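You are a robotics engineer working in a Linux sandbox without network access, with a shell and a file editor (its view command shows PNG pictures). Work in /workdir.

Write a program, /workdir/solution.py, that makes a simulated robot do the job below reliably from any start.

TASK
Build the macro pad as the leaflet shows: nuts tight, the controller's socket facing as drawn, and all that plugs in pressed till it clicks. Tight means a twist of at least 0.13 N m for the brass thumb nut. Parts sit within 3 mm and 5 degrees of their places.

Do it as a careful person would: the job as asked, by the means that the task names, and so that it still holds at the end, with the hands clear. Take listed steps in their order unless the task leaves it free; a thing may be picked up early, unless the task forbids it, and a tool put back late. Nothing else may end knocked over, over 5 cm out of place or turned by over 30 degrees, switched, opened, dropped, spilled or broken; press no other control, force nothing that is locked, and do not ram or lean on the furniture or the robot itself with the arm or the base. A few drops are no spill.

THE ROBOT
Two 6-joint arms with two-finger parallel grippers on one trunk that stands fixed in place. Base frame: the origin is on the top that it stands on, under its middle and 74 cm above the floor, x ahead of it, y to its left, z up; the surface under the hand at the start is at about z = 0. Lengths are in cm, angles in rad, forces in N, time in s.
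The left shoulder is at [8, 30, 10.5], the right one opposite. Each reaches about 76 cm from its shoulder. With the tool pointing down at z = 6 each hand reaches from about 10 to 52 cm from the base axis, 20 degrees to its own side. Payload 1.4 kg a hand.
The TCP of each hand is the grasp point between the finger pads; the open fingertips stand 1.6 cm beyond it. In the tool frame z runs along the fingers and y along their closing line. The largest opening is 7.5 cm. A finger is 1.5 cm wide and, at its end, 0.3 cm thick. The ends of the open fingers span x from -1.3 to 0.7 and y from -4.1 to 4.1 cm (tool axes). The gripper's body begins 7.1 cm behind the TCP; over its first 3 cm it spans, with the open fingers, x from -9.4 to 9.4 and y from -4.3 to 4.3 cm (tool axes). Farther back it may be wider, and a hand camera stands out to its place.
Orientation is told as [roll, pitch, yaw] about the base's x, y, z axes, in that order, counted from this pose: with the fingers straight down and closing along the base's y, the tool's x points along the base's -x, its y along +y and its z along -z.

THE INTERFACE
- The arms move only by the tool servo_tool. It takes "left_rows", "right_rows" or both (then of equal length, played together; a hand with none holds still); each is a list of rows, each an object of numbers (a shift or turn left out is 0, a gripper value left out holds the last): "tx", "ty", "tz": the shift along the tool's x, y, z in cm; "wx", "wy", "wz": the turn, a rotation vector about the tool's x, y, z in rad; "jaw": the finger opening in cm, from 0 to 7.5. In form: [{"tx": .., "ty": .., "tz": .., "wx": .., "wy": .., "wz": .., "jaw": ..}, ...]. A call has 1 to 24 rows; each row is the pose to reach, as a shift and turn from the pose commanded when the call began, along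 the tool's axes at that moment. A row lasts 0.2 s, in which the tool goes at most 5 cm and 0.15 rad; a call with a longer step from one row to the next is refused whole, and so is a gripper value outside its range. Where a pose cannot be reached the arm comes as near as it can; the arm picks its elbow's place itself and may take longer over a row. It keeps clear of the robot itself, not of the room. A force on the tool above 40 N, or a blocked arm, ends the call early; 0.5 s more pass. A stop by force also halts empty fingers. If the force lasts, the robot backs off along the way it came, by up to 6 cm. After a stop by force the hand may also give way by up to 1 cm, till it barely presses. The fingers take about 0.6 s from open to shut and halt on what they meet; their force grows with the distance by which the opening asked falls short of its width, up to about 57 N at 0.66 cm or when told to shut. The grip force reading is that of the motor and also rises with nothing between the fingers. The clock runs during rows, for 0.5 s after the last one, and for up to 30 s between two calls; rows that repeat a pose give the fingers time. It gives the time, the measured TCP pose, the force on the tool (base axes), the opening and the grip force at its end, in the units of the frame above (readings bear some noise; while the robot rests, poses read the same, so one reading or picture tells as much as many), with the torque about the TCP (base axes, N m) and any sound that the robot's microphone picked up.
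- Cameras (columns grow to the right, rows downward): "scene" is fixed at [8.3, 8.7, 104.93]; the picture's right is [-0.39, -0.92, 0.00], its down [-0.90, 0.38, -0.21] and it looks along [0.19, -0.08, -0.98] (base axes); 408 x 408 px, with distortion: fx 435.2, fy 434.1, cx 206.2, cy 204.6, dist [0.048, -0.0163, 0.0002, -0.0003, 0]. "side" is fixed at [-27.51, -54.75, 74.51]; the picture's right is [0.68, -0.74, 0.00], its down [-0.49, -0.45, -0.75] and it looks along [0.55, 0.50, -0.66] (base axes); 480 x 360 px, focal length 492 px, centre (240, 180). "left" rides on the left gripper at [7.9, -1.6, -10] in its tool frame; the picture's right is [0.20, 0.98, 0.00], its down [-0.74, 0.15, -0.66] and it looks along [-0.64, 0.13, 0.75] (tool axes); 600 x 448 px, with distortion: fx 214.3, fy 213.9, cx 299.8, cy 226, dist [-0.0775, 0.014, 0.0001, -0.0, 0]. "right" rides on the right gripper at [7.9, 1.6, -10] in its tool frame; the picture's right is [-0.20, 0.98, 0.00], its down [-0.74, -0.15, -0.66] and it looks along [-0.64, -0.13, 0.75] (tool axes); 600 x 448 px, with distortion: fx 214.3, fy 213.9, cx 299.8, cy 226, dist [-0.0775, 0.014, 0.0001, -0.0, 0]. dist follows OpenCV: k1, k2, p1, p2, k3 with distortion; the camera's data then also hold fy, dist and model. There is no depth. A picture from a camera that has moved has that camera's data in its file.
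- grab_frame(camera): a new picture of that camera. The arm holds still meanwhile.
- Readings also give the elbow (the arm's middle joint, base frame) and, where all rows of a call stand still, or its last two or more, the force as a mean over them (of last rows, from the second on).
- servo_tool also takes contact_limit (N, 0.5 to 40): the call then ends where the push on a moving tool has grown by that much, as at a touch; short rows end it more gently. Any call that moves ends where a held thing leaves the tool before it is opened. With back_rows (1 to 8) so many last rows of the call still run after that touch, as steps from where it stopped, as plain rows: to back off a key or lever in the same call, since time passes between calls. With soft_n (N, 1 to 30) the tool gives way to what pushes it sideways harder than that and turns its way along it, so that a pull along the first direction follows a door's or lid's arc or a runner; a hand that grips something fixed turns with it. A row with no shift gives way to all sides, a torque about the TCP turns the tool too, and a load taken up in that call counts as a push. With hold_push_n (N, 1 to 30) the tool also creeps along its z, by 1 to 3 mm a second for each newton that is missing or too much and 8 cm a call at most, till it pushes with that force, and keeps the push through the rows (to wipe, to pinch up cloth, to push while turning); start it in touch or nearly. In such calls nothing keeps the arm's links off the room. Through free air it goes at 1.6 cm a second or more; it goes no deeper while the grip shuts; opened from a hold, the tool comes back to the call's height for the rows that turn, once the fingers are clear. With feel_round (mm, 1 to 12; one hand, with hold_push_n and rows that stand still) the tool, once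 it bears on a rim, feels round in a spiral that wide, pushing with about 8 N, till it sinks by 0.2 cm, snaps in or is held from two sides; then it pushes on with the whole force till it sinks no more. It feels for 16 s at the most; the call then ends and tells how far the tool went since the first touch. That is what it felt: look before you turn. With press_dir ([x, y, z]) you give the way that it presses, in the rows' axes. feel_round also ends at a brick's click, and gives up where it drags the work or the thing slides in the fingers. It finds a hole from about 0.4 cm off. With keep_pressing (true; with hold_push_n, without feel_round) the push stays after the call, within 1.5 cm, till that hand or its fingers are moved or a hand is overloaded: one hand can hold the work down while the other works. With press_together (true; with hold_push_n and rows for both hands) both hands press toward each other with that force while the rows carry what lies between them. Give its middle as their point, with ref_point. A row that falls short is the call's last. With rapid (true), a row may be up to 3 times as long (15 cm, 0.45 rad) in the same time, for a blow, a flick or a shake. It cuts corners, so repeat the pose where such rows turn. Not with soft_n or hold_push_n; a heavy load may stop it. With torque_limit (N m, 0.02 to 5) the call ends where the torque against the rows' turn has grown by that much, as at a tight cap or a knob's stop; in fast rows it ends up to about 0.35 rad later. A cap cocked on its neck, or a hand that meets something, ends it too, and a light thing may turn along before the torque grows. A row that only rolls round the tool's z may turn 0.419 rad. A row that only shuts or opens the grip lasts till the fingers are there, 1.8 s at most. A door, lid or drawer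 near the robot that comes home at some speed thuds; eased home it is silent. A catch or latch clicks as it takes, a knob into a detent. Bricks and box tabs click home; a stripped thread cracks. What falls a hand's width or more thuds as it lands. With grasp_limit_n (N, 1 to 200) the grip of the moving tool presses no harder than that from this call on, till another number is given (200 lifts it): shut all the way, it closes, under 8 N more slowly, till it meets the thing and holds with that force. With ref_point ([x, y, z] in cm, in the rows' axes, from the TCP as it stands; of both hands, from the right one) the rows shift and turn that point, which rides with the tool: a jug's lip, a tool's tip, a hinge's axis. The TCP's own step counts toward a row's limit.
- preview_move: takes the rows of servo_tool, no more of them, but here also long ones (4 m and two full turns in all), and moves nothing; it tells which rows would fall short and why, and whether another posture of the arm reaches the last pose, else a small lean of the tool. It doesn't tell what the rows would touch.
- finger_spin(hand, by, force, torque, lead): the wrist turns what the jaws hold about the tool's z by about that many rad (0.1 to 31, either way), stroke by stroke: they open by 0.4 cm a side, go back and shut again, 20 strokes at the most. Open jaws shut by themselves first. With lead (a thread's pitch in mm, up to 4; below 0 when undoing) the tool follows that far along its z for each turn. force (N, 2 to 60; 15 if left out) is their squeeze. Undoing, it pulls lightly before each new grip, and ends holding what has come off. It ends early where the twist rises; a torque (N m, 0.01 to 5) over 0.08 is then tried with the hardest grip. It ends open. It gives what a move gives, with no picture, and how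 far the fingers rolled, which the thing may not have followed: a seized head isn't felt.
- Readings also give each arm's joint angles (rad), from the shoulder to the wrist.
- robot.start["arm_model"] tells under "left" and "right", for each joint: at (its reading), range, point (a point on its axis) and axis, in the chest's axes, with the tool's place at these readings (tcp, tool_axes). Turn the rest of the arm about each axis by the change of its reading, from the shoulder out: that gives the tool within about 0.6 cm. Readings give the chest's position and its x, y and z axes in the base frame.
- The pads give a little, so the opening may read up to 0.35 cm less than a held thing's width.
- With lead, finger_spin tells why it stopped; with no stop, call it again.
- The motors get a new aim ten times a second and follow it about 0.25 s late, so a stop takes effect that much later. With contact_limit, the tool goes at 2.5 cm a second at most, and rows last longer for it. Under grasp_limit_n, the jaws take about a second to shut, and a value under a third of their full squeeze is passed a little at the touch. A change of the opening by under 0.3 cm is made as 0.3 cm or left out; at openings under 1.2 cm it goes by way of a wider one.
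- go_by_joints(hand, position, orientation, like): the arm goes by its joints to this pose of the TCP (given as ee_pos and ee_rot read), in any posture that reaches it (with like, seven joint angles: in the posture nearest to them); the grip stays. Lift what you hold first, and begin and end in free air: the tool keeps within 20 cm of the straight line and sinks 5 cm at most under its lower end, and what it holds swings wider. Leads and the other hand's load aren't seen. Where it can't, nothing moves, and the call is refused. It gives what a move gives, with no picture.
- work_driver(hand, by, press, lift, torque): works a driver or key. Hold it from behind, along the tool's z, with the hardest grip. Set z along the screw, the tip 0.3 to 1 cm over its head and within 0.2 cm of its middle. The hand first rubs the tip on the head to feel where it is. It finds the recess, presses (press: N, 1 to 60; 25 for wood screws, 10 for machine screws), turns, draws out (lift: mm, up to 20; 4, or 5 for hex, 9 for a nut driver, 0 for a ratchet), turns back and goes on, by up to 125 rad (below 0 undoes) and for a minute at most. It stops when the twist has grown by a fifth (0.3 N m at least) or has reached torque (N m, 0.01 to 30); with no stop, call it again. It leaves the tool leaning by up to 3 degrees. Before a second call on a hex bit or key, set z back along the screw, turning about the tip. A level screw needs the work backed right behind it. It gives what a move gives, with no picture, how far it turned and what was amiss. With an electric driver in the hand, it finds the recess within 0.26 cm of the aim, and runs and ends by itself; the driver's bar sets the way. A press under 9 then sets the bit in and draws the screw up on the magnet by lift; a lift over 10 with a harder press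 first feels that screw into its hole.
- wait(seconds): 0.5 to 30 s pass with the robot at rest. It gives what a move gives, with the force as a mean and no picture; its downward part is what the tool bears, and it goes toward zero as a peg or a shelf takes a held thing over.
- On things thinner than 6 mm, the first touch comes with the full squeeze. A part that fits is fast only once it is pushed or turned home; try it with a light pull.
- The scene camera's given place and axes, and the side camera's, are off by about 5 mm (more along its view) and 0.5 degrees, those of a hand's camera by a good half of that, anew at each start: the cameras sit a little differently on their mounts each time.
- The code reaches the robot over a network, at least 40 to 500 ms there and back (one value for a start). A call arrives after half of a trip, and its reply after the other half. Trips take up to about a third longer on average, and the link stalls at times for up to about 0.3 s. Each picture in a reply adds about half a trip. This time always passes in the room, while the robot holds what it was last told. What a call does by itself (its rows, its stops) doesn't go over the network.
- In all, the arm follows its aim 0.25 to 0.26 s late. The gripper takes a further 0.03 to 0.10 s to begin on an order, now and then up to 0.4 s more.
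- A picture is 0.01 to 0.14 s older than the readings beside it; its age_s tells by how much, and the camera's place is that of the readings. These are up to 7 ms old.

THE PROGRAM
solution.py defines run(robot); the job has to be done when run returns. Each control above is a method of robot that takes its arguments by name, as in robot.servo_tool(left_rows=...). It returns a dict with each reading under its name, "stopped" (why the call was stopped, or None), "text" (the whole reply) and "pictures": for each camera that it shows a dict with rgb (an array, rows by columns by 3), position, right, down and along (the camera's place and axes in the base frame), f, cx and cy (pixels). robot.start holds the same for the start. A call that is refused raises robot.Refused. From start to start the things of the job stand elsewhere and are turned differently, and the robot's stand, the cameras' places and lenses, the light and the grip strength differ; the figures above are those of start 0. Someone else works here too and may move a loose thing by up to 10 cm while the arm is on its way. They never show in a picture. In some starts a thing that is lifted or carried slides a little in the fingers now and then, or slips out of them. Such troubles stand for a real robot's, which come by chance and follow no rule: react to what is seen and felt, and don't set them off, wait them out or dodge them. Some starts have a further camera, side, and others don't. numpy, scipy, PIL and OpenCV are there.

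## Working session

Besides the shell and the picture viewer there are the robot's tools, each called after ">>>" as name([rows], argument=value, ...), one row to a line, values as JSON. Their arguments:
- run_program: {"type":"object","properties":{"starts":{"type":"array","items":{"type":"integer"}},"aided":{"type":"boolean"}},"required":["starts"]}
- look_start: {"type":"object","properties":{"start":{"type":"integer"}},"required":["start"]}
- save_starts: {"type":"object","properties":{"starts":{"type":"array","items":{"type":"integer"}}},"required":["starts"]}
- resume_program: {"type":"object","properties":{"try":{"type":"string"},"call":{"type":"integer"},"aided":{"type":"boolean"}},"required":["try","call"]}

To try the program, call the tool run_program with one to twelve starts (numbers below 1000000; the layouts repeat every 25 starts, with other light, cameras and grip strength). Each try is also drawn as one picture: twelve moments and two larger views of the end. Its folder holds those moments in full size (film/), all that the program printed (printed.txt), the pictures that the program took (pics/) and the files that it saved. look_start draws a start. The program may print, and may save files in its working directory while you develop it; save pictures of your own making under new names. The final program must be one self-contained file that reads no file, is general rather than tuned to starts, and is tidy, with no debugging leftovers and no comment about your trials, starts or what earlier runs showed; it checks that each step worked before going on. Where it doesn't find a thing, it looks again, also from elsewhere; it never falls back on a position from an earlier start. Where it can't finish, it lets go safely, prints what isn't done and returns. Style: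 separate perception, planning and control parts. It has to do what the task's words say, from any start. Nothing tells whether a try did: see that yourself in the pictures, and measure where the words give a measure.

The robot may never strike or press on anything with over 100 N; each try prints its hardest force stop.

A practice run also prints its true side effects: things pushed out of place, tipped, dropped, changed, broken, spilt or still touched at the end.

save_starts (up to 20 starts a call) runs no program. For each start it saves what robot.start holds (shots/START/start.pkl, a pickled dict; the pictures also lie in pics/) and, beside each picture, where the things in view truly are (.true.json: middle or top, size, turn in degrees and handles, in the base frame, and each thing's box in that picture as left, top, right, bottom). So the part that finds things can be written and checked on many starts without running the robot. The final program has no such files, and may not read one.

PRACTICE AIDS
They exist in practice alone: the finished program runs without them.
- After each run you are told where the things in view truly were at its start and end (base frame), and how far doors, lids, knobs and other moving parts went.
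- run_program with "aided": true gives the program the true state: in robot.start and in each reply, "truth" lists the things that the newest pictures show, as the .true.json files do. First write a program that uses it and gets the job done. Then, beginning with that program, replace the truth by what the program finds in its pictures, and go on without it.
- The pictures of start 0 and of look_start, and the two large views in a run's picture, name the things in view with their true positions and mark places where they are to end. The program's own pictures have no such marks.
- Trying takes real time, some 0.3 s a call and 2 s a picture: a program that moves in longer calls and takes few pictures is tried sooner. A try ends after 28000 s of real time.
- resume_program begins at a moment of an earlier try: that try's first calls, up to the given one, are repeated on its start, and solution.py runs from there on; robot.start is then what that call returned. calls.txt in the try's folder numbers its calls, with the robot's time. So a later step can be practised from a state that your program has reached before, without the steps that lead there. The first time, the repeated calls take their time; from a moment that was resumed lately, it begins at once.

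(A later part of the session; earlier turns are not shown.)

```bash
cd /workdir && cat src/20_kinematics.py src/55_grasps.py
```

```text
# ================================================================ arm model

JOINTS = [0, 1, 3, 4, 5, 6]      # the third of the seven readings is a dummy


def angle_about(axis, start, end):
    start, end = start - axis * (axis @ start), end - axis * (axis @ end)
    return math.atan2(axis @ cross(start, end), start @ end)


class Chain:
    """Forward and inverse kinematics of one arm as its motors tell them."""

    def __init__(self, model, chest):
        self.rest = np.array(model["at"])[JOINTS]
        self.limits = np.array(model["range"])[JOINTS]
        self.axes = unit(np.array(model["axis"])[JOINTS])
        self.points = np.array(model["point"])[JOINTS] + chest
        axes = Rotation.from_matrix(np.array(model["tool_axes"]).T).as_matrix()
        self.tool = pose(axes, np.array(model["tcp"]) + chest)
        self.wrist = self.points[5] + self.axes[5] * (self.axes[5] @ (self.points[4] - self.points[5]))
        self.foot = self.points[0][:2]

    def forward(self, joints):
        """The tool's pose, and each joint's axis and a point on it."""
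        frame, axes, points = np.eye(4), [], []
        for axis, point, angle in zip(self.axes, self.points, joints - self.rest):
            axes.append(frame[:3, :3] @ axis)
            points.append(carry(frame, point))
            turn = rotation(axis * angle)
            frame = frame @ pose(turn, point - turn @ point)
        return frame @ self.tool, np.array(axes), np.array(points)

    def solve(self, target, stretch=False):
        """The elbow-up joint angles for a tool pose, limits aside; if it is too far, None or a stretched arm."""
        swing, hinge, _, _, nod, roll = self.axes
        base, shoulder, elbow, knuckle = self.points[:4]
        motion = target @ inverse(self.tool)
        wrist = carry(motion, self.wrist)
        q1 = angle_about(swing, self.wrist - base, wrist - base)
        back = rotation(-q1 * swing)
        wrist, turn = base + back @ (wrist - base), back @ motion[:3, :3]
        side = hinge @ cross(nod, roll)
        q5 = (math.asin(np.clip(hinge @ turn @ roll, -1, 1)) - math.asin(hinge @ roll)) * np.sign(side)
        pitch = angle_about(hinge, rotation(q5 * nod) @ roll, turn @ roll)
        q6 = angle_about(roll, nod, rotation(-q5 * nod) @ rotation(-pitch * hinge) @ turn @ nod)
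        span = wrist + rotation(pitch * hinge) @ (knuckle - self.wrist) - shoulder
        upper, fore = elbow - shoulder, knuckle - elbow
        cosine = (span @ span - upper @ upper - fore @ fore) / (2 * norm(upper) * norm(fore))
        if abs(cosine) > 1 and not stretch:
            return None
        q3 = math.acos(np.clip(cosine, -1, 1)) - angle_about(hinge, upper, fore)
        q2 = angle_about(hinge, upper + rotation(q3 * hinge) @ fore, span)
        joints = self.rest + [q1, q2, q3, pitch - q2 - q3, q5, q6]
        joints[[0, 5]] = wrapped(joints[[0, 5]])
        return joints

    def slack(self, joints):
        """How far each joint is from the nearer end of its range."""
        return np.minimum(joints - self.limits[:, 0], self.limits[:, 1] - joints)


class Body:
    """Where a hand and its camera truly are: the motors' readings with the errors found in pictures.

    The errors are, six numbers each: the readings' origin, the joints' zeros, the joints' sag and
    the camera's mount.
    """

    SPREAD = np.r_[[1.5] * 3, [0.02] * 3, [0.02] * 3, 0.06, 0.04, 0.05, [0.005] * 6, [0.05] * 3, [0.005] * 3]
    MASSES = (1.0, 1.0, 0.5, 0.9)     # upper arm, forearm, wrist, hand (kg, roughly)
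    FOOT_PLATE = (3.6, 10.0)          # half sizes

    def __init__(self, side, start):
        self.side = side
        self.chain = Chain(start["arm_model"][side], np.array(start["chest position"]))
        picture = start["pictures"][side]
        axes = Rotation.from_matrix(np.c_[picture["right"], picture["down"], picture["along"]])
        self.mount = inverse(read_pose(start, side)) @ pose(axes.as_matrix(), picture["position"])
        self.errors = np.zeros(len(self.SPREAD))

    def loads(self, joints):
        """The weight's torque on each joint (N m)."""
        tool, axes, points = self.chain.forward(joints)
        middles = [(points[1] + points[2]) / 2, (points[2] + points[3]) / 2, points[4], carry(tool, [-3, 0, -10])]
        torques = np.zeros(6)
        for last, middle, mass in zip((1, 2, 4, 5), middles, self.MASSES):
            torques[:last + 1] += (np.cross(middle - points, -UP * mass * 0.098) * axes).sum(1)[:last + 1]
        return torques

    def _origin(self):
        foot = shifted(*self.chain.foot)
        return foot @ twisted(self.errors[:6]) @ inverse(foot)

    def camera_in_hand(self):
        return twisted(self.errors[18:]) @ self.mount

    def joints(self, reading):
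        """The true joint angles at a reading of the tool's pose."""
        joints = self.chain.solve(self._origin() @ reading, stretch=True)
        return joints + self.errors[6:12] + self.errors[12:18] * self.loads(joints)

    def hand(self, reading):
        """The hand's true pose at a reading of the tool's pose."""
        return self.chain.forward(self.joints(reading))[0]

    def reading_for(self, hand):
        """What the tool's pose reads when the hand has this true pose."""
        joints = self.chain.solve(hand, stretch=True) - self.errors[6:12]
        unloaded = joints - self.errors[12:18] * self.loads(joints)
        unloaded = joints - self.errors[12:18] * self.loads(unloaded)
        return inverse(self._origin()) @ self.chain.forward(unloaded)[0]

    def slack(self, joints):
        """How far each joint is from the nearer end of its range, truly or by its reading."""
        true, read = self.chain.slack(joints), joints - self.errors[6:12]
        if true.min() < 0.35:
            read = read - self.errors[12:18] * self.loads(joints)
        return np.minimum(true, self.chain.slack(read))

    def posture(self, hand, least_slack=0.04):
        """The true joint angles for a pose of the hand; None if it is out of reach."""
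        joints = self.chain.solve(hand)
        return joints if joints is not None and self.slack(joints).min() > least_slack else None

    def leaning(self, hand, most=0.9):
        """The pose with the fingers leant outward as little as is needed to reach it with ease; None if that won't do."""
        outward, best, ease = unit(hand[:2, 3] - self.chain.foot), None, 0.02
        for lean in np.arange(0, most + 0.01, 0.05):
            leant = pose(rotation(lean * np.array([outward[1], -outward[0], 0])) @ hand[:3, :3], hand[:3, 3])
            joints = self.chain.solve(leant)
            slack = -1.0 if joints is None else self.slack(joints).min()
            if slack > 0.06:
                return leant
            if slack > ease + 0.005:
                best, ease = leant, slack
        return best

    def arm_balls(self, joints):
        """Balls (x, y, z, radius) that fill the arm from its foot to its forearm."""
        _, _, points = self.chain.forward(joints)
        foot = np.r_[self.chain.foot, 3.0]
        links = ((foot, points[1], 3, 4.4), (points[1], points[2], 8, 3.8), (points[2], points[3], 8, 3.8))
        return np.array([np.r_[a + (b - a) * share, radius] for a, b, count, radius in links
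                         for share in np.linspace(0, 1, count)])

    def foot_gap(self, points):
        """How far these points are from the plate on which the arm is mounted."""
        return np.linalg.norm(np.maximum(np.abs(points[..., :2] - self.chain.foot) - self.FOOT_PLATE, 0), axis=-1)

    def hand_balls(self, joints):
        """Balls that fill the wrist, the gripper's body and the camera."""
        tool, _, points = self.chain.forward(joints)
        lens, motor = self.mount[:3, 3], points[4] + 2.0 * unit(points[4] - carry(tool, [-4.4, 0, -16.6]))
        local = [(x, y, -8.7, 2.0) for x in (-7.6, -4.4, -1.2) for y in (-3, 0, 3)] + [(-4.4, 0, z, 3.6) for z in (-12, -16)]
        local += [(*(lens + [0.3, 0, -0.8]), 2.0), (4, lens[1], -12.5, 1.6), (1, lens[1], -14, 1.6)]
        local = np.array(local, float)
        local[:, :3] = carry(tool, local[:, :3])
        return np.vstack([local, np.r_[points[4], 4.2], np.r_[motor, 3.6], np.r_[points[3], 4.2], np.r_[(points[3] + points[4]) / 2, 4.2]])

    def error_twists(self, reading):
        """How each error moves the camera: one column each, a shift at the origin and a turn."""
        joints = self.joints(reading)
        tool, axes, points = self.chain.forward(joints)
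        hinges = np.vstack([np.cross(points, axes).T, axes.T])
        return np.hstack([adjoint(shifted(*self.chain.foot)), hinges, hinges * self.loads(joints), adjoint(tool)])


def read_pose(reply, side):
    turn = Rotation.from_euler("xyz", reply[side + "_ee_rot"]).as_matrix()
    return pose(turn @ TOOL_DOWN, reply[side + "_ee_pos"])


# ================================================================ planning: grasps

HARDEST = 200.0
PLATE_GRIP = 15.0
PLATE_BITE = 0.5          # how far the fingertips reach past the middle of a plate's edge, if the table lets them
STEEP = 0.45              # the most that a hand rolls to take a plate that leans on something
NUT_OPENING = 3.2
ALONG, ACROSS = (0.0, math.pi), (math.pi / 2, -math.pi / 2)      # the hand's yaws at which its fingers close along v, along u
PITCHES = (0.0, -0.2, 0.2, -0.4, 0.4, -0.55, 0.55, -0.7, 0.7)
ROLLS = (-0.2, 0.2, -0.35, 0.35)

# For fitting a part: how high over its foot the fingertips end, and the hand's yaws that leave the fingers room on the pad.
FITTING = {NUT: (0.4, ()), KNOB: (0.5, ALONG), CONTROLLER: (0.8, ACROSS), DISPLAY: (0.42, ALONG),
           **{part: (0.84, ALONG) for part in SWITCHES.values()}, **{part: (0.35, ALONG) for part in CAPS.values()}}


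class Grasp:
    """A way to hold a thing."""

    def __init__(self, tips, yaw, pitch, width, gap, cost, force=HARDEST, fitting=True, touching=False, first=None, play=0.0, roll=0.0):
        sideways = flat_pose(*tips, yaw) @ pose(rotation([roll, 0, 0]))
        self.hand = sideways @ tool_pose([0, 0, 0], 0, pitch) @ shifted(z=-FINGERTIP)      # in the thing's frame
        self.yaw, self.cost, self.force = yaw, cost + 3 * abs(pitch) + 5 * abs(roll), force
        self.width, self.opening = width, width + gap
        self.play = play              # how much narrower the thing gets if it turns between the fingers
        self.fitting = fitting        # whether the thing can be built in as it is held
        self.touching = touching      # whether the fingertips are set on something before they shut
        self.first = first or self    # a wider grasp that first squares the thing up between the fingers
        self.way = self.hand[:3, 2] / self.hand[2, 2]      # along which the hand comes and goes, for each cm of height
        self.righting = None          # how a toppled thing is turned before it is put down

    def put(self, place):
        """The pose in which the thing is put down at a place."""
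        return place if self.righting is None else place @ self.righting

    def over(self, frame, height=0.0):
        """The hand's pose at a thing with this pose, or on its way there."""
        return frame @ shifted(*height * self.way) @ self.hand

    def descent(self, frame):
        return [self.first.over(frame, height) for height in (2.6, 1.4, 0)]

    def sweep(self):
        """Points in the hand's frame that the fingers' ends take up as they come down open and shut, and the gripper's heel."""
        across = (self.width / 2 + 0.35, self.opening / 2 + 0.1, self.opening / 2 + 0.45)
        along = ((-0.6, 1.4), (0, 1.4), (0.65, 1.4), (-1.2, 0.7), (0.7, 0.7), (-2.4, -0.7), (-0.8, -0.7), (0.7, -0.7), (-3.3, -1.8))
        heel = [(-9.5, y, -5.4) for y in (-4.3, -1.4, 1.4, 4.3)]
        return np.array([(x, side * y, z) for x, z in along for y in across for side in (-1, 1)] + heel)


def fingertips(opening):
    return np.vstack([finger_corners(opening, side)[:4] for side in (-1, 1)])


def plate_grasps(plate, frame, floor):
    """Ways to take a plate: by its long edges, and the circuit board also by its encoder.

    The floor tells how high what lies under the plate is at some points.
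    """
    grasps, heavy, lean = [], plate is BASE, math.asin(frame[2, 1])
    for yaw, pitch, u, roll in itertools.product(ALONG, PITCHES, (0, -1, 1) if heavy else (0, -1.6, 1.6, -3.2, 3.2, -4.8, 4.8),
                                                 (0, -lean) if 0.1 < abs(lean) < STEEP and not heavy else (0,)):
        tips = (PLATE_BITE + HALF_WIDTH * abs(math.sin(roll))) * tool_pose([0, 0, 0], yaw, pitch)[:3, 2]
        grasps.append(Grasp(tips, yaw, pitch, 2 * HALF_WIDTH * math.cos(roll) - 0.05, 1.25, (1.0 if heavy else 0.3) * abs(u) + 8 * abs(roll),
                            HARDEST if heavy else PLATE_GRIP))
        grasps[-1].hand, grasps[-1].way = pose(rotation([roll, 0, 0]), [u, 0, -plate.thickness / 2]) @ grasps[-1].hand, UP
    tips = np.array([[carry(frame @ grasp.hand, fingertips(opening)) for opening in (grasp.opening, grasp.width)] for grasp in grasps])
    for grasp, (opened, shut) in zip(grasps, (tips[..., 2] - floor(tips)).min(-1)):
        rise = max(-opened, -shut, 0)
        grasp.hand = shifted(z=rise / frame[2, 2]) @ grasp.hand
        grasp.touching = opened + rise < 0.15
        grasp.cost += (2 if grasp.touching else 9) * rise + 4 * (rise > PLATE_BITE + 0.05)
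    if plate is BOARD and abs(lean) < STEEP:
        grasps += [Grasp([KNOB_U, 0, 0.17 + 0.4 * abs(pitch)], yaw, pitch, 1.15, 1.2, 0.8)
                   for yaw in ALONG + ACROSS for pitch in (0, -0.2, 0.2, -0.4)]
    return grasps


def toppled_grasps(form):
    """Ways to take a toppled part.  To right it, the hand leans one way as it takes it and the other way as it puts it down."""
    body = next(carry(form.lie, solid) for solid, paint in form.solids if paint == OWN)
    middle, (length, width) = (body.min(0) + body.max(0)) / 2, 2 * form.half_sizes - 0.12
    sides = [(yaw, [middle[0], 0], width, 0.0) for yaw in ALONG] + [(yaw, [0, 0], length, 0.6) for yaw in ACROSS if form.whole is not DISPLAY]
    grasps = [Grasp([*spot, 0.3 + 0.55 * abs(pitch)], yaw, pitch, span, 1.1, 2 * play, fitting=False, play=play)
              for yaw, spot, span, play in sides for pitch in PITCHES]
    for yaw, extra in itertools.product(ALONG, (0, 0.12, -0.12, 0.25, -0.25)):
        lean = form.roll / 2 + extra
        tips = middle - 0.2 * np.array([math.sin(lean), 0, math.cos(lean)])
        tips[2] = max(tips[2], 0.15 + 0.6 * math.sin(lean))
        grasps.append(Grasp(tips, yaw, lean * math.cos(yaw), width, 1.1, 6 * abs(extra) - 3 * lean, fitting=False))
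        grasps[-1].righting = form.righting
    return grasps


@functools.cache
def part_grasps(part, cramped):
    """Ways to take a small part: upright ones with which it can be fitted, and any with which it can be moved.

    In a cramped place the hand may also lean sideways.
    """
    if part not in PARTS:
        return toppled_grasps(part)
< truncated lines 276-378 >
...ove(cost, body, grasp, thing, frame, target)

    def allowed(self, move):
        """Whether a move's grasp is not barred; close to the robot, the robot is asked."""
        hand = move.grasp.over(move.frame)
        if any(body is move.body and norm(twist_of(inverse(old) @ hand) * [1, 1, 1, 8, 8, 8]) < 0.7 for body, old in self.barred):
            return False
        if min(self.foot_distance(hand), norm(hand[:2, 3])) < 17 and not self.permits(move):
            self.barred.append((move.body, hand))
            return False
        return True

    def ranked(self, thing, frame, landings, each=1):
        """The safest of those moves that are allowed, so many for each arm at most, the very safest first."""
        moves, best = list(self.moves(thing, frame, landings)), []
        if moves:
            costs = self.obstruction(thing, frame, [move.grasp.first for move in moves])
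            costs += [self.repetition(frame @ move.grasp.hand) for move in moves]
            moves = sorted((move._replace(cost=move.cost + cost) for move, cost in zip(moves, costs)), key=lambda move: move.cost)
        for move in moves:
            if best and (each == 1 or move.cost > best[0].cost + 2.5):
                break
            if sum(other.body is move.body for other in best) < each and self.allowed(move):
                best.append(move)
        return best

    def viewpoints(self, body, lens, opening, thing, held, hand):
        """Poses near one over the pad from which the camera sees the pad past the plate in the hand, the best first."""
        plate, pad, load = self.scene.top, self.scene.pad, carry_balls(held, thing.balls)
        points = carry(self.scene.marks[plate].frame, plate.points)
        sides = ((plate.normals[:, 1] > 0.9, 25), (plate.normals[:, 1] < -0.9, 25), (np.abs(plate.normals[:, 0]) > 0.9, 8))
        free = cv2.erode(beside_gripper(lens, body, opening, carry(held, thing.corners)), np.ones((17, 17)), borderValue=0)
        back, options = pad[:3, 0] * np.sign(pad[:3, 0] @ hand[:3, 0]), []
        for along, across in itertools.product((2.5, 5.0, 0.0), (6.5, -6.5, 8.0, -8.0, 5.0, -5.0)):
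            spot = raised(body, shifted(*along * back + across * pad[:3, 1]) @ hand, 7.5)
            gap, camera = self.room.clearance(body, spot, opening, load, self.others[body]), spot @ body.camera_in_hand()
            if gap > 0 and carry(spot, load[:, :3])[:, 2].min() > PAD_TOP + 0.8:
                shown = sample(free, lens.project(carry(inverse(camera), points)), cv2.INTER_NEAREST, cv2.BORDER_CONSTANT)
                worth = shown * np.minimum(level_sharpness(lens, camera, points) / 10, 1) ** 2
                options.append((sum(min(worth[side].sum() / enough, 1) for side, enough in sides)
                                + 0.3 * min(gap, 1.5) - 0.03 * distance(spot, hand), spot))
        return [spot for _, spot in sorted(options, key=lambda option: -option[0])]

    def stack_landings(self, plate, pad):
        """A plate's poses on the stack, in the pad's frame."""
        def landings(body, grasp):
            for turn in (np.eye(4), HALF_TURN)[:plate.turns]:
                target = shifted(z=LAYER_TOP[plate]) @ turn
                hand = pad @ target @ grasp.hand
                cost = self.strain(body, shifted(z=0.7) @ hand, grasp.opening)
                if cost < math.inf:
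                    points = carry(shifted(z=0.4) @ hand, grasp.sweep())
                    yield cost + 3.0 * (points[:, 2] < self.scene.heights(points, 0.15, (plate, self.scene.top, BASE))).any(), target
        return landings

    def stroke(self, body, seat, pad):
        """The least and the greatest yaw between which a hand can turn a nut."""
        place = carry(pad, seat.place + [0, 0, 0.5 + FINGERTIP])
        away = place[:2] - body.chain.foot
        yaws = math.atan2(away[1], away[0]) + np.arange(-1.95, 2.0, 0.15)
        easy = [self.strain(body, tool_pose(place, yaw), NUT_OPENING) < 1.4 for yaw in yaws]
        runs = [[yaw for yaw, _ in run] for good, run in itertools.groupby(zip(yaws, easy), lambda pair: pair[1]) if good]
        run = max(runs, key=len, default=[0.0])
        spare = max(run[-1] - run[0] - 2.9, 0) / 2
        return run[0] + spare, run[-1] - spare

    def approaches(self, body, seat, pad):
        """The yaws on the pad at which a hand can serve a seat, each with its cost."""
        if seat.part is NUT:
            low, high = self.stroke(body, seat, pad)
            return [(4 / (high - low) - 1.3, high - yaw_of(pad))] if high - low > 1.4 else []
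        tips = seat.place + [0, 0, FITTING[seat.part][0] + FINGERTIP]
        costs = [(self.strain(body, pad @ tool_pose(tips, yaw), 3.5), yaw) for yaw in FITTING[seat.part][1]]
        return [(cost + 0.3 * (yaw != 0), yaw) for cost, yaw in costs if cost < math.inf]

    def seat_landings(self, seat, pad):
        """A small part's poses in its seat, in the pad's frame."""
        approaches, turns = {body: self.approaches(body, seat, pad) for body in self.bodies}, seat.part.turns

        def landings(body, grasp):
            return [(cost, flat_pose(*seat.place, yaw - grasp.yaw)) for cost, yaw in approaches[body]
                    if grasp.fitting and (turns == 0 or abs(wrapped(yaw - grasp.yaw, 2 * math.pi / turns)) < 0.1)]
        return landings

    def crowds(self, pad):
        """Whether a pad that stands here is where a hand has to lean out to take a part from beside its arm's foot."""
        offsets = [(frame, frame[:2, 3] - body.chain.foot) for thing, frame in self.scene.things() if thing in PARTS for body in self.bodies]
        return any(over(BASE, pad, frame[:3, 3] + np.r_[9 * unit(away), 0], 7.5)[0] for frame, away in offsets if norm(away) < CRAMPED - 1.2)

    def hardship(self, pad, enough=math.inf):
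        """The cost of the worst of the work on a pad that stands here, or of the first that costs enough."""
        worst = 2.0 * (self.crowds(pad) or min(body.foot_gap(carry(pad, BASE.points)).min() for body in self.bodies) < 5.5)
        for seat in NUT_SEATS + [PLUG_SEATS[i] for i in (0, 2, 5, -1)]:
            if worst < enough:
                costs = [cost for body in self.bodies for cost, _ in self.approaches(body, seat, pad)]
                worst = max(worst, min(costs, default=math.inf))
        return worst

    def pad_on(self, base):
        """The pad's frame on a base at this pose, turned the way that is less work."""
        def work(pad):
            jobs = [(plate, self.stack_landings(plate, pad)) for plate in (BOARD, SWITCH_PLATE)]
            jobs.append((CONTROLLER, self.seat_landings(PLUG_SEATS[0], pad)))
            known = [(thing, self.scene.whereabouts(thing), landings) for thing, landings in jobs]
            return self.hardship(pad) + sum(min([move.cost for move in self.moves(*job)] + [4.0 if job[0] in LAYERS else 1.5])
                                            for job in known if job[1] is not None)
        return min((levelled(base, 0), levelled(base, 0) @ HALF_TURN), key=work)

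    def free_places(self, thing, frame, margin):
        """Poses on the table with bare table all round, the handiest first."""
        grid = Grid(1.0, (0, 48), (self.scene.table_end, self.scene.kit_end))
        points = grid.points(0.7)
        free = self.scene.vacant(points) | over(thing, frame, points, 1.0)[0] & (frame[2, 3] < thing.rest + 0.3)
        free = (free & (self.scene.heights(points, 0.5, (thing,) if thing in LAYERS else ()) == 0)).astype(np.uint8)
        reach = np.min([np.abs(np.linalg.norm(points[..., :2] - body.chain.foot, axis=-1) - 28) for body in self.bodies], 0)
        costs = 0.05 * np.maximum(reach - 5, 0) + 0.04 * np.linalg.norm(points[..., :2] - frame[:2, 3], axis=-1)
        costs += 0.15 * np.maximum(18 - np.hypot(grid.x, grid.y), 0) + 0.1 * np.maximum(self.scene.table_end + 12 - grid.y, 0)
        window, places = Grid(1.0, (-13, 14), (-13, 14)).points(0), []
        for turn in np.arange(-11, 13) * math.pi / 12 if thing in LAYERS else np.arange(-5, 7) * math.pi / 6:
            yaw = yaw_of(frame) + turn
            footprint = over(thing, flat_pose(yaw=yaw), window, margin)[0].astype(np.uint8)
            cells = np.argwhere(cv2.erode(free, footprint, borderValue=0))
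            places += [(costs[i, j] + 0.1 * abs(turn), i, j, yaw) for i, j in cells if thing in LAYERS or i % 2 == j % 2 == 0]
        return [flat_pose(grid.x[i, j], grid.y[i, j], thing.rest, yaw) for _, i, j, yaw in sorted(places)]

    def shelves(self, thing):
        """A plate's poses on top of the loose plates that are needed after it."""
        later = LAYERS[LAYERS.index(thing) + 1:] if thing in LAYERS[1:] else ()
        return [mark.frame @ shifted(z=thing.thickness) @ turn for plate, mark in self.scene.marks.items() for turn in (np.eye(4), HALF_TURN)
                if plate in later and not plate.fittings and tilt_of(mark.frame) < 0.03 and self.scene.lying_on(plate) is None]

    def onto_table(self, holds, useful):
        """The first of these moves of a thing that can end on a free place of the table that is useful; None if none can."""
        thing, frame = holds[0].thing, holds[0].frame
        roomy, tight = (self.free_places(thing, frame, margin) for margin in ((1.6, 1.0) if thing in LAYERS else (2.6, 1.8)))
        useless = np.full((1, 4, 4), math.inf)
        for most, places in ((1.0, roomy), (1.0, tight), (1.0, self.shelves(thing)), (2.2, roomy + tight)):
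            for place in places:
                if (np.abs(useless - place) < [0.2, 0.2, 0.2, 1.5]).all((1, 2)).any():
                    continue
                for move in holds:
                    hand, load = move.grasp.put(place) @ move.grasp.hand, carry_balls(inverse(move.grasp.hand), thing.balls)
                    if all(distance(hand, old) > 5 for old in self.shunned) and self.strain(move.body, hand, move.grasp.opening, load) < most:
                        if useful(place):
                            return move._replace(target=move.grasp.put(place))
                        useless = np.vstack([useless, [place]])
                        break
        return None

    def aside(self, thing, frame, useful, landings=any_landing):
        """A move that puts a thing on a free place of the table that is useful; None if there is none."""
        holds = self.ranked(thing, frame, landings, 2)
        return self.onto_table(holds, useful) if holds else None

    def leads_to(self, thing, landings):
        """Tells of a place whether a thing can be taken from there straight to one of its landings."""
        return lambda place: any(move.cost < 1.5 for move in self.moves(thing, place, landings))

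    def inward(self, thing, frame):
        """A move that brings a thing nearer to where both hands reach; None if there is none."""
        return self.aside(thing, frame, lambda place: abs(place[1, 3]) < abs(frame[1, 3]) - 4 and 18 < place[0, 3] < 36)

    def next_move(self, thing, frame, landings):
        """The next move on a thing's way to one of its landings, and whether it is the last."""
        moves = self.ranked(thing, frame, landings)
        if moves and moves[0].cost < 3.2:
            return moves[0], True
        relay = self.aside(thing, frame, self.leads_to(thing, landings))
        if moves and (relay is None or relay.cost + 1.5 > moves[0].cost):
            return moves[0], True
        return relay or self.inward(thing, frame), False

    def clearing(self, thing, frame):
        """A move that gets a plate out of the way, or a toppled part nearer to standing upright; None if there is none."""
        if thing not in LAYERS:
            return self.aside(thing, frame, anywhere, upright_landing) or self.aside(thing, frame, self.leads_to(thing, upright_landing))
        handy = self.scene.top and self.aside(thing, frame, self.leads_to(thing, self.stack_landings(thing, self.scene.pad)))
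        return handy or self.aside(thing, frame, anywhere)

    def shove(self, plate, frame, bodies):
        """How shut fingers free a plate that leans on something or lies hard by it; None if none of these arms can do that.

        They push its upper edge off what it leans on, are set on it and drag it away.
        """
        def crossing(side):
            away = -side * unit(frame[:3, 1] * [1, 1, 0])
            line = carry(frame, [0, side * HALF_WIDTH, 0]) + np.outer(np.arange(-7, 20) / 4, away)
            return line, self.scene.heights(line, 1.2, (plate,) + PARTS), away

        line, tops, away = max(map(crossing, (-1, 1)), key=lambda way: way[0][0, 2] + way[1][:7].max())
        end = 11 + np.argmin(tops[11:])
        low, edge = tops[:end + 1].max() + 0.3, frame[2, 3] + HALF_WIDTH * abs(frame[2, 1])
        spots = [(*line[0, :2], low), (*line[end, :2], low)] if edge > low + 0.3 else [(*line[end, :2], edge + 0.5)]
        drag, shoves = away * (5.4 if plate in (SPACER, TOP_FRAME) else 2.0), []
        for body, yaw, pitch in itertools.product(bodies, ALONG, PITCHES):
            hands = [tool_pose(spot, yaw_of(frame) + yaw, pitch) @ shifted(z=-FINGERTIP) for spot in spots]
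            cost = max(self.strain(body, hand, 0.0) for hand in (hands[0], shifted(*drag - UP * spots[-1][2]) @ hands[-1]))
            shoves.append(Shove(cost + 3 * abs(pitch) + self.repetition(hands[0]), body, hands, drag))
        return min((shove for shove in shoves if shove.cost < math.inf), key=lambda shove: shove.cost, default=None)

    def outward(self, part, frame):
        """A move that takes a small part away from an arm's foot; None if there is none."""
        return self.aside(part, frame, lambda place: self.foot_distance(place) > CRAMPED + 6)

    def resiting(self, base):
        """A move that brings the base to where the hands can work better; None if it had best stay."""
        def hardship(place):
            return min(self.hardship(levelled(place, 0) @ turn) for turn in (np.eye(4), HALF_TURN))

        here = hardship(base) if tilt_of(base) < 0.035 and base[2, 3] < BASE.rest + 0.3 else math.inf
        if here < 1.5:
            return None
        move = self.aside(BASE, base, lambda place: self.hardship(levelled(place, 0), 0.8) < 0.8)
        return move if move or here < math.inf else self.aside(BASE, base, lambda place: hardship(place) < math.inf)


class SeatSearch:
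    """Where a seat may be, given the places at which the part has not sunk into it."""

    def __init__(self, middle):
        span = np.arange(-0.6, 0.61, 0.03)
        self.places = np.stack(np.meshgrid(span, span), -1) + middle
        square = span ** 2 + span[:, None] ** 2
        self.chance = sum(np.exp(-square / (2 * spread ** 2)) / spread ** 2 for spread in (0.08, 0.18))

    def missed(self, place):
        self.chance *= 1 - 0.85 * np.exp(-(np.linalg.norm(self.places - place, axis=-1) / 0.1) ** 4)

    def best(self):
        return self.places.reshape(-1, 2)[cv2.GaussianBlur(self.chance, (0, 0), 2.5).argmax()]
```

```bash
cd /workdir && cat src/60_arm.py
```

```text
# ================================================================ control: one arm

ROW_KEYS = ("tx", "ty", "tz", "wx", "wy", "wz")


class Trouble(Exception):
    """A step did not work."""


class NoWay(Trouble):
    """A hand can't get to a pose."""


class Arm:
    """One arm, moved to true poses of its hand."""

    def __init__(self, robot, side):
        self.robot, self.side = robot, side
        self.body = Body(side, robot.start)
        self.other = None
        self.thing = self.grasp = self.held = None      # what it holds, how, and that thing's pose in the hand's frame
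        self.clicks = 0                                 # how many were heard during its moves, less the pops that undo one
        self.fell_short = False                         # whether its last move ended before its last row
        self.stuck = False                              # whether it could not go on along its last way
        self.table_colour = None
        self._note(robot.start)

    def _note(self, reply):
        self.reading, self.opening = read_pose(reply, self.side), reply[self.side + "_width"]
        self.squeeze = reply[self.side + "_finger_force"]

    @property
    def hand(self):
        return self.body.hand(self.reading)

    @property
    def load(self):
        return carry_balls(self.held, self.thing.balls) if self.thing else NO_LOAD

    def grips(self):
        """Whether the fingers stand as far apart as they do on the thing of its grasp."""
        return -0.25 - self.grasp.play < self.opening - self.grasp.width < 0.25

    def balls(self):
        joints = self.body.joints(self.reading)
        return np.vstack([self.body.arm_balls(joints), self.body.hand_balls(joints),
                          carry_balls(self.hand, finger_balls(self.opening))])

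    def view_of(self, picture):
        balls = np.vstack([self.body.arm_balls(self.body.joints(self.reading)), self.other.balls(), MAST])
        view = View(picture, self.body, self.reading, self.opening, balls, self.table_colour)
        self.table_colour = view.table
        return view

    def look(self):
        return self.view_of(self.robot.grab_frame(camera=self.side)["pictures"][self.side])

    def play(self, rows, **options):
        """Plays rows; True if a limit on the torque ended them."""
        try:
            reply = self.robot.servo_tool(**{self.side + "_rows": rows}, **options)
        except self.robot.Refused as refusal:
            raise Trouble(f"a move was refused: {refusal}")
        self._note(reply)
        released = "left the tool" in (reply["stopped"] or "") and not self.thing
        self.fell_short = "out of reach" in reply["text"] or released
        heard = " ".join(line for line in reply["text"].splitlines() if "heard" in line)
        self.clicks += heard.count("snap") + heard.count("click") - heard.count("pop")
        if self.thing and not self.grips():
            raise Trouble(f"the {self.thing.name} has slipped")
        if "leant" in reply["text"]:
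            raise Trouble("the arm has met something")
        limited = "torque_limit" in options and "torque" in (reply["stopped"] or "")
        if reply["stopped"] and not limited and not released:
            raise Trouble(reply["stopped"])
        return limited

    def _row(self, reading, jaw):
        row = dict(zip(ROW_KEYS, twist_of(inverse(self.reading) @ reading).tolist()))
        return row if jaw is None else dict(row, jaw=float(jaw))

    def follow(self, hands, jaw=None, stride=4.2, **options):
        """Moves the hand through these poses; the fingers go to the jaw once it has reached the first."""
        steps, last = [], self.reading
        for index, goal in enumerate(map(self.body.reading_for, hands)):
            gap = twist_of(inverse(last) @ goal)
            count = math.ceil(max(norm(gap[:3]) / stride, norm(gap[3:]) / 0.146, 0.5))
            steps += [(blend(last, goal, (i + 1) / count), jaw if index else None) for i in range(count)]
            last = goal
        shortfalls = 0
        while steps:
            gap = twist_of(inverse(self.reading) @ steps[0][0])
            count = math.ceil(max(norm(gap[:3]) / 4.9, norm(gap[3:]) / 0.148))
            steps[:0] = [(blend(self.reading, steps[0][0], i / count), None) for i in range(1, count)]
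            count = next((i for i, (step, _) in enumerate(steps[:24]) if norm(turn_vector(inverse(self.reading) @ step)) > 3.0), 24)
            self.play([self._row(*step) for step in steps[:count]], **options)
            misses = [norm(twist_of(inverse(self.reading) @ step) * [1, 1, 1, 5, 5, 5]) for step, _ in steps[:count]]
            reached = np.argmin(misses) if self.fell_short else len(misses) - 1
            steps, shortfalls = steps[reached + 1:], shortfalls + self.fell_short
            self.stuck = misses[reached] > 4.5 or shortfalls > 8
            if self.stuck:
                raise Trouble("the arm did not get there")

    def swing(self, hand):
        """Goes to a pose by a way that the robot finds itself."""
        reading, self.stuck = self.body.reading_for(hand), False
        turn = Rotation.from_matrix(reading[:3, :3] @ TOOL_DOWN.T).as_euler("xyz")
        try:
            self._note(self.robot.go_by_joints(hand=self.side, position=reading[:3, 3].tolist(), orientation=turn.tolist(),
                                               like=np.insert(self.body.chain.solve(reading), 2, 0).tolist()))
        except self.robot.Refused as refusal:
            raise Trouble(f"a move was refused: {refusal}")

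    def may_follow(self, hands, way=()):
        """Whether the robot's own check lets the hand follow these poses, once it has come along a way."""
        way = way[::-math.ceil(len(way) / 16) or 1][::-1]
        gaps = np.array([twist_of(inverse(self.reading) @ self.body.reading_for(hand)) for hand in [*way, *hands]])
        for last, turn in zip(gaps[:, 3:], gaps[1:, 3:]):
            if norm(turn - last) > math.pi:      # it has gone past half a turn
                turn -= 2 * math.pi * unit(turn)
        rows = [dict(zip(ROW_KEYS, gap)) for gap in gaps.tolist()]
        try:
            text = self.robot.preview_move(**{self.side + "_rows": rows})["text"]
        except self.robot.Refused:
            return False
        short = re.search(r"fall short: [^(]*?(\d+) \(", text)
        return not (short and int(short[1]) > len(way) and "robot's body" in text)

    def miss(self, hand, lever=3.0):
        """How far the hand is from a pose, counting a turn by what it does at the lever's end."""
        gap = twist_of(inverse(self.hand) @ hand)
        return math.hypot(norm(gap[:3]), lever * norm(gap[3:]))

    def settle(self, hand, within=0.12, lever=3.0, tries=3):
        """Corrects the hand's pose till it is near enough."""
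        for _ in range(tries):
            if self.miss(hand, lever) > within:
                self.follow([hand], stride=1.5)

    def set_jaw(self, opening, **options):
        self.play([{"jaw": float(opening)}], **options)

    def press(self, force, twist=0.0):
        """Goes straight down till the hand pushes with this force, twisting to and fro meanwhile."""
        rows = [{"wz": twist * way} for way in (0, 1, 1, -1, -1, 0)] if twist else [{}] * 4
        self.play(rows, hold_push_n=force, press_dir=(-self.hand[2, :3]).tolist())

    def nudge(self, shifts, **options):
        """Shifts the hand's aim, one row for each shift (base axes, all from the present aim)."""
        self.play([dict(zip(ROW_KEYS, (self.hand[:3, :3].T @ shift).tolist())) for shift in np.array(shifts, float)], **options)

    def drag(self, shift, force):
        """Moves the hand by a level shift while it pushes down with this force."""
        shares = np.linspace(0, 1, math.ceil(norm(shift) / 0.4) + 1)[1:]
        self.nudge(np.outer(shares, shift), hold_push_n=force, press_dir=(-self.hand[2, :3]).tolist())

    def twirl(self, place, yaw, jaw, step, **options):
        """Sets the fingers, then turns the upright hand at a place to a yaw; True if a limit on the torque ended that."""
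        start = hand_yaw(self.hand)
        turn = wrapped(yaw - start)
        hands = [tool_pose(place, start + turn * share) for share in np.linspace(0, 1, math.ceil(abs(turn) / step) + 1)[1:]]
        pause = [] if jaw is None else [{"jaw": jaw}] * 3
        return self.play(pause + [self._row(self.body.reading_for(hand), None) for hand in hands], **options)
```

```bash
cd /workdir && sed -n 98,210p src/55_grasps.py
```

```text
    In a cramped place the hand may also lean sideways.
    """
    if part not in PARTS:
        return toppled_grasps(part)
    grasps, tips = [], [0, 0, FITTING[part][0]]
    for yaw in ALONG + ACROSS if part.turns else np.arange(-11, 13) * math.pi / 12:
        width = 2 * part.half_sizes[0 if yaw in ACROSS else 1] - 0.12
        tippy = part is DISPLAY and yaw in ACROSS      # it stands on a narrow plug, and a push from the side topples it
        if part is CONTROLLER and yaw in ACROSS:       # by the header on its board
            grasps.append(Grasp(tips, yaw, 0, 0.89, 0.5, 0, touching=True, first=Grasp([0, 0, 0.35], yaw, 0, width, 1.0, 0, PLATE_GRIP)))
        elif part is not CONTROLLER and not tippy:
            flange = 0.09 * (part in SWITCHES.values())      # a switch is held above it
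            grasps.append(Grasp(tips, yaw, 0, width - flange, 1.0 + flange, 0))
        sides = [(yaw, width - 0.07, 4.0, 0) if tippy else (yaw, width, 0.3 * width, 0)]
        if part.turns == 4:                            # or askew, even by two corners
            sides += [(yaw + skew, share * width, 1.0 + abs(skew), (share - 1) * width)
                      for skew, share in ((0.35, 1.25), (-0.35, 1.25), (math.pi / 4, 1.38))]
        grasps += [Grasp([0, 0, 0.3 + 0.55 * abs(pitch)], turn, pitch, span, 1.1, cost, fitting=False, play=play)
                   for turn, span, cost, play in sides for pitch in PITCHES]
        for pitch, roll in itertools.product((0, 0.2, 0.4, 0.55), ROLLS if cramped and not tippy else ()):
            height = 0.2 + 0.55 * pitch + 1.7 * abs(roll)
            if height + abs(roll) < part.top - 0.05:
                grasps.append(Grasp([0, 0, height], yaw, pitch, width + 0.1, 1.1, 1.0, fitting=False, play=0.1, roll=roll))
    return grasps


# ================================================================ planning: moves

CRAMPED = 11.0      # from an arm's foot, within which a hand may have to lean out to take something

Move = collections.namedtuple("Move", "cost body grasp thing frame target")
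Shove = collections.namedtuple("Shove", "cost body hands drag")


def any_landing(body, grasp):
    return [(0.0, None)]


def upright_landing(body, grasp):
    return [(0.0, None)] * (grasp.righting is not None)


def anywhere(place):
    return True


class Planner:
    """Chooses the arm, the grasp and the place for each move.

    Where a thing may go is given as its landings: a function of an arm's body and a grasp that lists (cost, pose).
    """

    def __init__(self, room, bodies, permits):
        self.room, self.scene, self.bodies = room, room.scene, bodies
        self.permits = permits      # asks the robot whether it lets a hand get to a move's grasp
        self.tried = []             # poses in which a hand has gone for something
        self.barred = []            # arms' bodies, each with a pose that its hand has no way to
        self.shunned = []           # poses in which a hand could not put something down

    def foot_distance(self, frame):
        return min(norm(frame[:2, 3] - body.chain.foot) for body in self.bodies)

    def others(self):
        """For each arm's body, the balls of the other arm as it waits."""
        postures = {body: body.posture(self.room.parking(body), 0) for body in self.bodies}
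        return {body: np.vstack([other.arm_balls(postures[other]), other.hand_balls(postures[other])])
                for body, other in zip(self.bodies, self.bodies[::-1])}

    def strain(self, body, hand, opening, load=NO_LOAD, way=UP):
        """The cost of working with the hand in this pose and of coming there; infinite where that can't be done."""
        gap, higher = self.room.clearance(body, hand, opening, load, self.others[body]), shifted(*3.5 * way) @ hand
        if gap > 0:
            gap = min(gap, self.room.clearance(body, higher, opening, load, self.others[body]))
        if gap <= 0:
            return math.inf
        slack = min(body.slack(body.posture(place, 0)).min() for place in (hand, higher))
        return 1.5 * max(1.5 - gap, 0) + 4 * max(0.2 - slack, 0) if slack > 0.04 else math.inf

    def obstruction(self, thing, frame, grasps):
        """For each grasp on a thing at this pose, the cost of what is or may be in the fingers' way."""
        points = np.array([carry(frame @ grasp.hand, grasp.sweep()) for grasp in grasps])
        struck = np.maximum(points[..., 2], 0) < self.scene.heights(points, 0.15, (thing,))
        unsure = (points[..., 2] < 1.8) & ~self.scene.vacant(points)
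        strange = unsure & (points[..., 2] < STICK_TOP + 0.1) & self.scene.occupied(points, thing, frame)
        return 0.05 * unsure.sum(1) + 0.35 * strange.sum(1) + 3.0 * struck.any(1) + 0.5 * struck.sum(1)

    def repetition(self, hand):
        """The cost of going for something as a hand has before: with the fingers at the same spots, or in the same pose."""
        near = [old for old in self.tried if distance(hand, old) < 0.8 and abs(hand[:3, 1] @ old[:3, 1]) > 0.9]
        return sum(0.8 + 0.8 * (norm(turn_vector(inverse(hand) @ old)) < 0.15) for old in near)

    def moves(self, thing, frame, landings):
        """All the ways to take a thing at this pose to one of its landings."""
        def floor(points):
            tops = self.scene.heights(points, 0.1, (thing,) + PARTS)
            return tops * (tops < points[..., 2] + PLATE_BITE + 0.3)

        cramped = self.foot_distance(frame) < CRAMPED
        for grasp in plate_grasps(thing, frame, floor) if thing in LAYERS else part_grasps(thing, cramped):
            for body in self.bodies:
                if body.posture(frame @ grasp.hand) is not None:
                    cost, target = min(landings(body, grasp), key=lambda landing: landing[0], default=(math.inf, None))
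                    if cost < math.inf:
                        cost += grasp.cost + self.strain(body, frame @ grasp.first.hand, grasp.first.opening, way=frame[:3, :3] @ grasp.way)
                    if cost < math.inf:
                        yield Move(cost, body, grasp, thing, frame, target)

    def allowed(self, move):
        """Whether a move's grasp is not barred; close to the robot, the robot is asked."""
        hand = move.grasp.over(move.frame)
        if any(body is move.body and norm(twist_of(inverse(old) @ hand) * [1, 1, 1, 8, 8, 8]) < 0.7 for body, old in self.barred):
```

```bash
cd /workdir && cat src/65_handler.py
```

```text
# ================================================================ control: finding, taking and carrying

GENTLE = 7.0     # N with which the fingers first meet a small part
AWKWARD = 4.3    # the cost of a move beyond which a plate is rather shoved to a better place
HOVER = 6.5      # the grasp point's height for a close look at a small part
DROOP = 0.003    # how far a hand sinks as its fingers shut, for each cm of its reach


class Handler:
    """Finds things, takes them and puts them down."""

    def __init__(self, robot):
        self.right, self.left = self.arms = Arm(robot, "right"), Arm(robot, "left")
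        self.right.other, self.left.other = self.left, self.right
        self.scene = Scene([arm.body for arm in self.arms])
        self.room = Room(self.scene)
        self.planner = Planner(self.room, [arm.body for arm in self.arms], self.permits)
        self.first_views = [arm.view_of(robot.start["pictures"][arm.side]) for arm in self.arms]
        self.lens = self.first_views[0].lens
        self.tours = itertools.count()

    def arm_with(self, body):
        return next(arm for arm in self.arms if arm.body is body)

    def travel(self, arm, goal, jaw=None):
        way = route(self.room, arm.body, arm.hand, goal, max(arm.opening, jaw or 0), arm.load, arm.other.balls())
        if way is None:
            raise NoWay("there is no clear way")
        arm.follow(way, jaw, stride=2.4 if isinstance(arm.thing, Part) else 4.2)

    def park(self, arm):
        hand = self.room.parking(arm.body)
        if arm.miss(hand) > 4:
            self.travel(arm, hand, WIDE_OPEN)

    def look(self, arm):
        """A new view, from which the scene and the pose of what the hand holds are brought up to date."""
        view = arm.look()
        if arm.thing:
            seen = in_hand(view, arm.thing, view.hand @ arm.held)
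            view.shows_load = seen is not None
            if view.shows_load:
                arm.held = inverse(view.hand) @ seen
            view.mask_solid(carry(view.hand @ arm.held, arm.thing.corners))
        self.scene.add(view)
        return view

    def tour(self, look, near=None, views=()):
        """Views of the kit's part of the table, or of what is near a place, taken with both hands in turn."""
        survey, views = Survey(self.room, self.lens, next(self.tours), near), list(views)
        for view in views:
            survey.add(view)
        for arm, most in ((self.left, 5), (self.right, 11)):
            if survey.concerns(arm.body):
                if arm is self.right or not views:
                    self.park(arm.other)
                for _ in range(most):
                    way = survey.next_way(arm.body, arm.hand, arm.other.balls())
                    if way is None:
                        break
                    arm.follow(way, WIDE_OPEN)
                    views.append(look(arm))
                    survey.add(views[-1])
        return views

    def survey(self):
        """The first look round, which also calibrates the arms."""
        def look(arm):
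            views.append(arm.look())
            self.scene.table_end = table_end(views) + doubt
            return views[-1]

        views, doubt = list(self.first_views), 2.5
        self.scene.table_end = table_end(views) + doubt
        self.scene.calibrate(self.tour(look, views=views))

    def locate(self, thing):
        """A thing's pose; if that is not known, the thing is sought, first near where it was."""
        scene, near = self.scene, self.scene.last_seen.get(thing)
        if scene.whereabouts(thing) is None and near is not None:
            scene.search(thing, scene.views[-1:], near)
            if scene.whereabouts(thing) is None:
                scene.search(thing, self.tour(self.look, near), near)
        if scene.whereabouts(thing) is None:
            scene.search(thing, self.tour(self.look), None)
        if scene.whereabouts(thing) is None:
            raise Trouble(f"the {thing.name} is not to be seen")
        return scene.whereabouts(thing)

    def way_to(self, move):
        """The way to where a hand looks at a thing before it takes it; None if none is clear."""
        arm, opening = self.arm_with(move.body), move.grasp.first.opening
        self.park(arm.other)
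        hover = self.room.above(arm.body, move.grasp.over(move.frame, 3.5), CRUISE if move.thing in LAYERS else HOVER, opening)
        return route(self.room, arm.body, arm.hand, hover, max(arm.opening, opening), others=arm.other.balls())

    def permits(self, move):
        """Whether a hand has a way to a move's grasp that the robot's own check lets pass."""
        arm, way = self.arm_with(move.body), self.way_to(move)
        if way is not None and abs(arm.opening - move.grasp.first.opening) > 0.6:
            arm.set_jaw(move.grasp.first.opening)
        return way is not None and arm.may_follow(move.grasp.descent(move.frame), way)

    def inspect(self, arm, thing, frame):
        """A thing's pose as the hand over it sees it, or None.  Glare may hide a part, so it is then viewed from round about."""
        seen, hover = self.scene.confirm(thing, frame, self.look(arm)), arm.hand
        for shift in disc(4.0, 0)[::8]:
            if seen is not None or thing in LAYERS or any(distance(find.frame, frame) < 11 for find in self.scene.finds_of(thing.whole)):
                break
            if self.room.clearance(arm.body, shifted(*shift) @ hover, arm.opening) > 1.0:
                arm.follow([shifted(*shift) @ hover])
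                seen = self.scene.confirm(thing, frame, self.look(arm))
                arm.follow([hover])
        return seen

    def shut(self, arm, thing):
        if thing not in LAYERS:
            arm.set_jaw(0, grasp_limit_n=GENTLE)
        arm.set_jaw(0, grasp_limit_n=arm.grasp.force)

    def correct_depth(self, arm, part, height):
        """Grips a part anew till the hand has the height that leaves the fingers room at its seat."""
        for _ in range(3):
            if part in SWITCHES.values() and arm.opening > arm.grasp.width + 0.06:      # they are on its flange
                height = max(height, arm.hand[2, 3] + 0.17)
            elif arm.opening < arm.grasp.width - 0.25:                                  # they are above its body
                height = min(height, arm.hand[2, 3] - 0.2)
            rise = height - arm.hand[2, 3]
            if abs(rise) < 0.12:
                break
            arm.set_jaw(arm.grasp.opening)
            arm.nudge([(0, 0, rise)])
            self.shut(arm, part)

    def close_on(self, arm, thing, frame, grasp, rise):
        """Brings the open fingers down round a thing from a little above it and shuts them; gives its pose in the hand."""
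        hand, near = grasp.over(frame), grasp.over(frame, rise)
        arm.follow([near], stride=2.0)
        arm.settle(near, 0.1)
        if arm.miss(near) > 0.5:
            raise Trouble(f"the hand does not get to the {thing.name}")
        if abs(arm.opening - grasp.opening) > 0.3:
            arm.set_jaw(grasp.opening)
        arm.grasp, exact = grasp, thing in PARTS and grasp.fitting and grasp.force == HARDEST and not grasp.touching
        aim = shifted(z=exact * DROOP * norm(hand[:2, 3] - arm.body.chain.foot)) @ hand
        arm.follow([aim], stride=0.7)
        for allowed in (1.0, 0.45, 0.45, 0.19)[:3 + exact]:
            if arm.hand[2, 3] > aim[2, 3] + allowed:
                raise Trouble(f"something beside the {thing.name} is in the fingers' way")
            arm.settle(aim, 0.12 if grasp.touching else 0.09, tries=1)
        if grasp.touching:
            arm.press(2)
        self.shut(arm, thing)
        if exact and arm.opening > 0.2:
            self.correct_depth(arm, thing, hand[2, 3])
        if not arm.grips():
            raise Trouble(f"the fingers have missed the {thing.name}")
        held = inverse(grasp.hand)
        held[[0, 2], 3] = (inverse(arm.hand) @ frame)[[0, 2], 3]
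        return held

    def take(self, move):
        """Takes a thing as a move says; gives the arm, or None if the thing is not as the move supposed."""
        arm, grasp, thing, frame = self.arm_with(move.body), move.grasp, move.thing, move.frame
        way, planned = self.way_to(move), grasp.over(frame)
        self.planner.tried.append(planned)
        if way is not None:
            arm.follow(way, grasp.first.opening)
            frame = self.inspect(arm, thing, frame)
        if frame is None:
            return None
        if way is None or not arm.may_follow(grasp.descent(frame)):
            self.planner.barred += [(arm.body, planned), (arm.body, grasp.over(frame))]
            return None
        self.scene.unsteady.add(thing.whole)
        arm.grasp = grasp.first
        arm.follow(grasp.descent(frame)[:1], stride=2.5)
        held = self.close_on(arm, thing, frame, grasp.first, 1.4)
        if grasp.first is not grasp:
            frame = levelled(arm.hand @ held, frame[2, 3])
            arm.set_jaw(grasp.first.opening, grasp_limit_n=HARDEST)
            held = self.close_on(arm, thing, frame, grasp, 0.7)
        arm.thing, arm.held = thing, held
        self.scene.lose(thing, frame)
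        arm.follow([shifted(*height * frame[:3, :3] @ grasp.way) @ arm.hand for height in (0.6, 1.6, 3.4)], stride=1.0)
        self.look(arm)
        return arm

    def let_go(self, arm, widest=WIDE_OPEN):
        """Opens the fingers and draws the hand straight up."""
        grasp, arm.thing = arm.grasp, None
        if arm.opening < grasp.opening - 0.1 or arm.squeeze > 3:
            arm.set_jaw(min(max(grasp.opening, arm.opening + 0.5), widest), grasp_limit_n=HARDEST)
        arm.grasp, clear = None, shifted(z=2.5) @ arm.hand
        arm.follow([clear, self.room.above(arm.body, clear, HOVER, arm.opening)], stride=2.0)

    def put_down(self, arm, place):
        thing, hand = arm.thing, place @ inverse(arm.held)
        self.planner.shunned.append(hand)
        self.travel(arm, shifted(z=3.5) @ hand)
        arm.settle(shifted(z=1.6) @ hand, 0.3, 9.0)
        arm.follow([shifted(z=0.3) @ hand], stride=0.7)
        arm.press(2)
        self.planner.shunned.pop()
        self.scene.expect(thing, levelled(arm.hand @ arm.held, place[2, 3]))
        self.let_go(arm)
        self.look(arm)

    def put_aside(self, thing, move):
        if move is None:
            raise Trouble(f"there is no way to move the {thing.name}")
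        arm = self.take(move)
        if arm:
            self.put_down(arm, move.target)

    def shove(self, plate, frame, shove):
        """Frees a plate that has fallen where the fingers can't get round it."""
        arm = self.arm_with(shove.body)
        self.park(arm.other)
        self.travel(arm, self.room.above(arm.body, shove.hands[-1], CRUISE, 0.0), 0.0)
        frame = self.inspect(arm, plate, frame)
        shove = frame is not None and self.planner.shove(plate, frame, [arm.body])
        if shove:
            self.planner.tried.append(shove.hands[0])
            self.travel(arm, shifted(z=3.5) @ shove.hands[0])
            self.scene.lose(plate, frame)
            arm.follow(shove.hands, stride=0.8)
            arm.press(2)
            arm.drag(shove.drag, 2)
            arm.follow([shifted(z=2.5) @ arm.hand, self.room.above(arm.body, arm.hand, CRUISE, 0.0)], WIDE_OPEN, stride=2.0)
            self.look(arm)

    def uncover(self, thing):
        """A thing's pose, once it is upright and no loose plate lies on it."""
        for _ in range(6):
            frame, hindrance = self.locate(thing), self.scene.hindrance(thing)
            if hindrance is None:
                return frame
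            frame = self.uncover(hindrance) if thing in LAYERS else frame
            self.put_aside(hindrance, self.planner.clearing(hindrance, frame))
        raise Trouble(f"the {thing.name} is not free to be taken")

    def fetch(self, thing, landings):
        """Takes a thing so that it can go to one of its landings, by way of the table if need be; gives arm and landing."""
        for turn in range(8):
            frame = self.uncover(thing)
            move, final = self.planner.next_move(thing, frame, landings)
            awkward = thing in LAYERS and thing in self.scene.last_seen and (move is None or move.cost > AWKWARD + 0.5 * turn)
            shove = awkward and self.planner.shove(thing, frame, self.planner.bodies)
            arm = self.shove(thing, frame, shove) if shove else self.take(move) if final else self.put_aside(thing, move)
            if arm:
                return arm, move.target
        raise Trouble(f"the {thing.name} could not be taken")

    def bring_out(self, part):
        """Moves a small part away from an arm's foot if it lies close by one."""
        for _ in range(4):
            finds = [find for find in self.scene.sure_finds(part) if self.planner.foot_distance(find.frame) < CRAMPED]
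            move = finds and self.planner.outward(finds[0].part, finds[0].frame)
            if not move:
                break
            self.put_aside(part, move)
            self.locate(part)

    def recover(self):
        """Leaves both hands empty and clear of the table, whatever they were doing."""
        for arm in self.arms:
            if arm.stuck and arm.hand[2, 3] > 5.5:
                arm.swing(self.room.parking(arm.body))
            if arm.thing and arm.grips():
                hold = copy.copy(arm.grasp)
                hold.hand = inverse(arm.held)
                move = self.planner.onto_table([Move(0, arm.body, hold, arm.thing, arm.hand @ arm.held, None)], anywhere)
                self.put_down(arm, move.target if move else self.scene.last_seen[arm.thing.whole])
            elif arm.grasp:
                if arm.thing:
                    self.scene.last_seen[arm.thing.whole] = arm.hand @ arm.held
                self.let_go(arm)
                self.look(arm)
```

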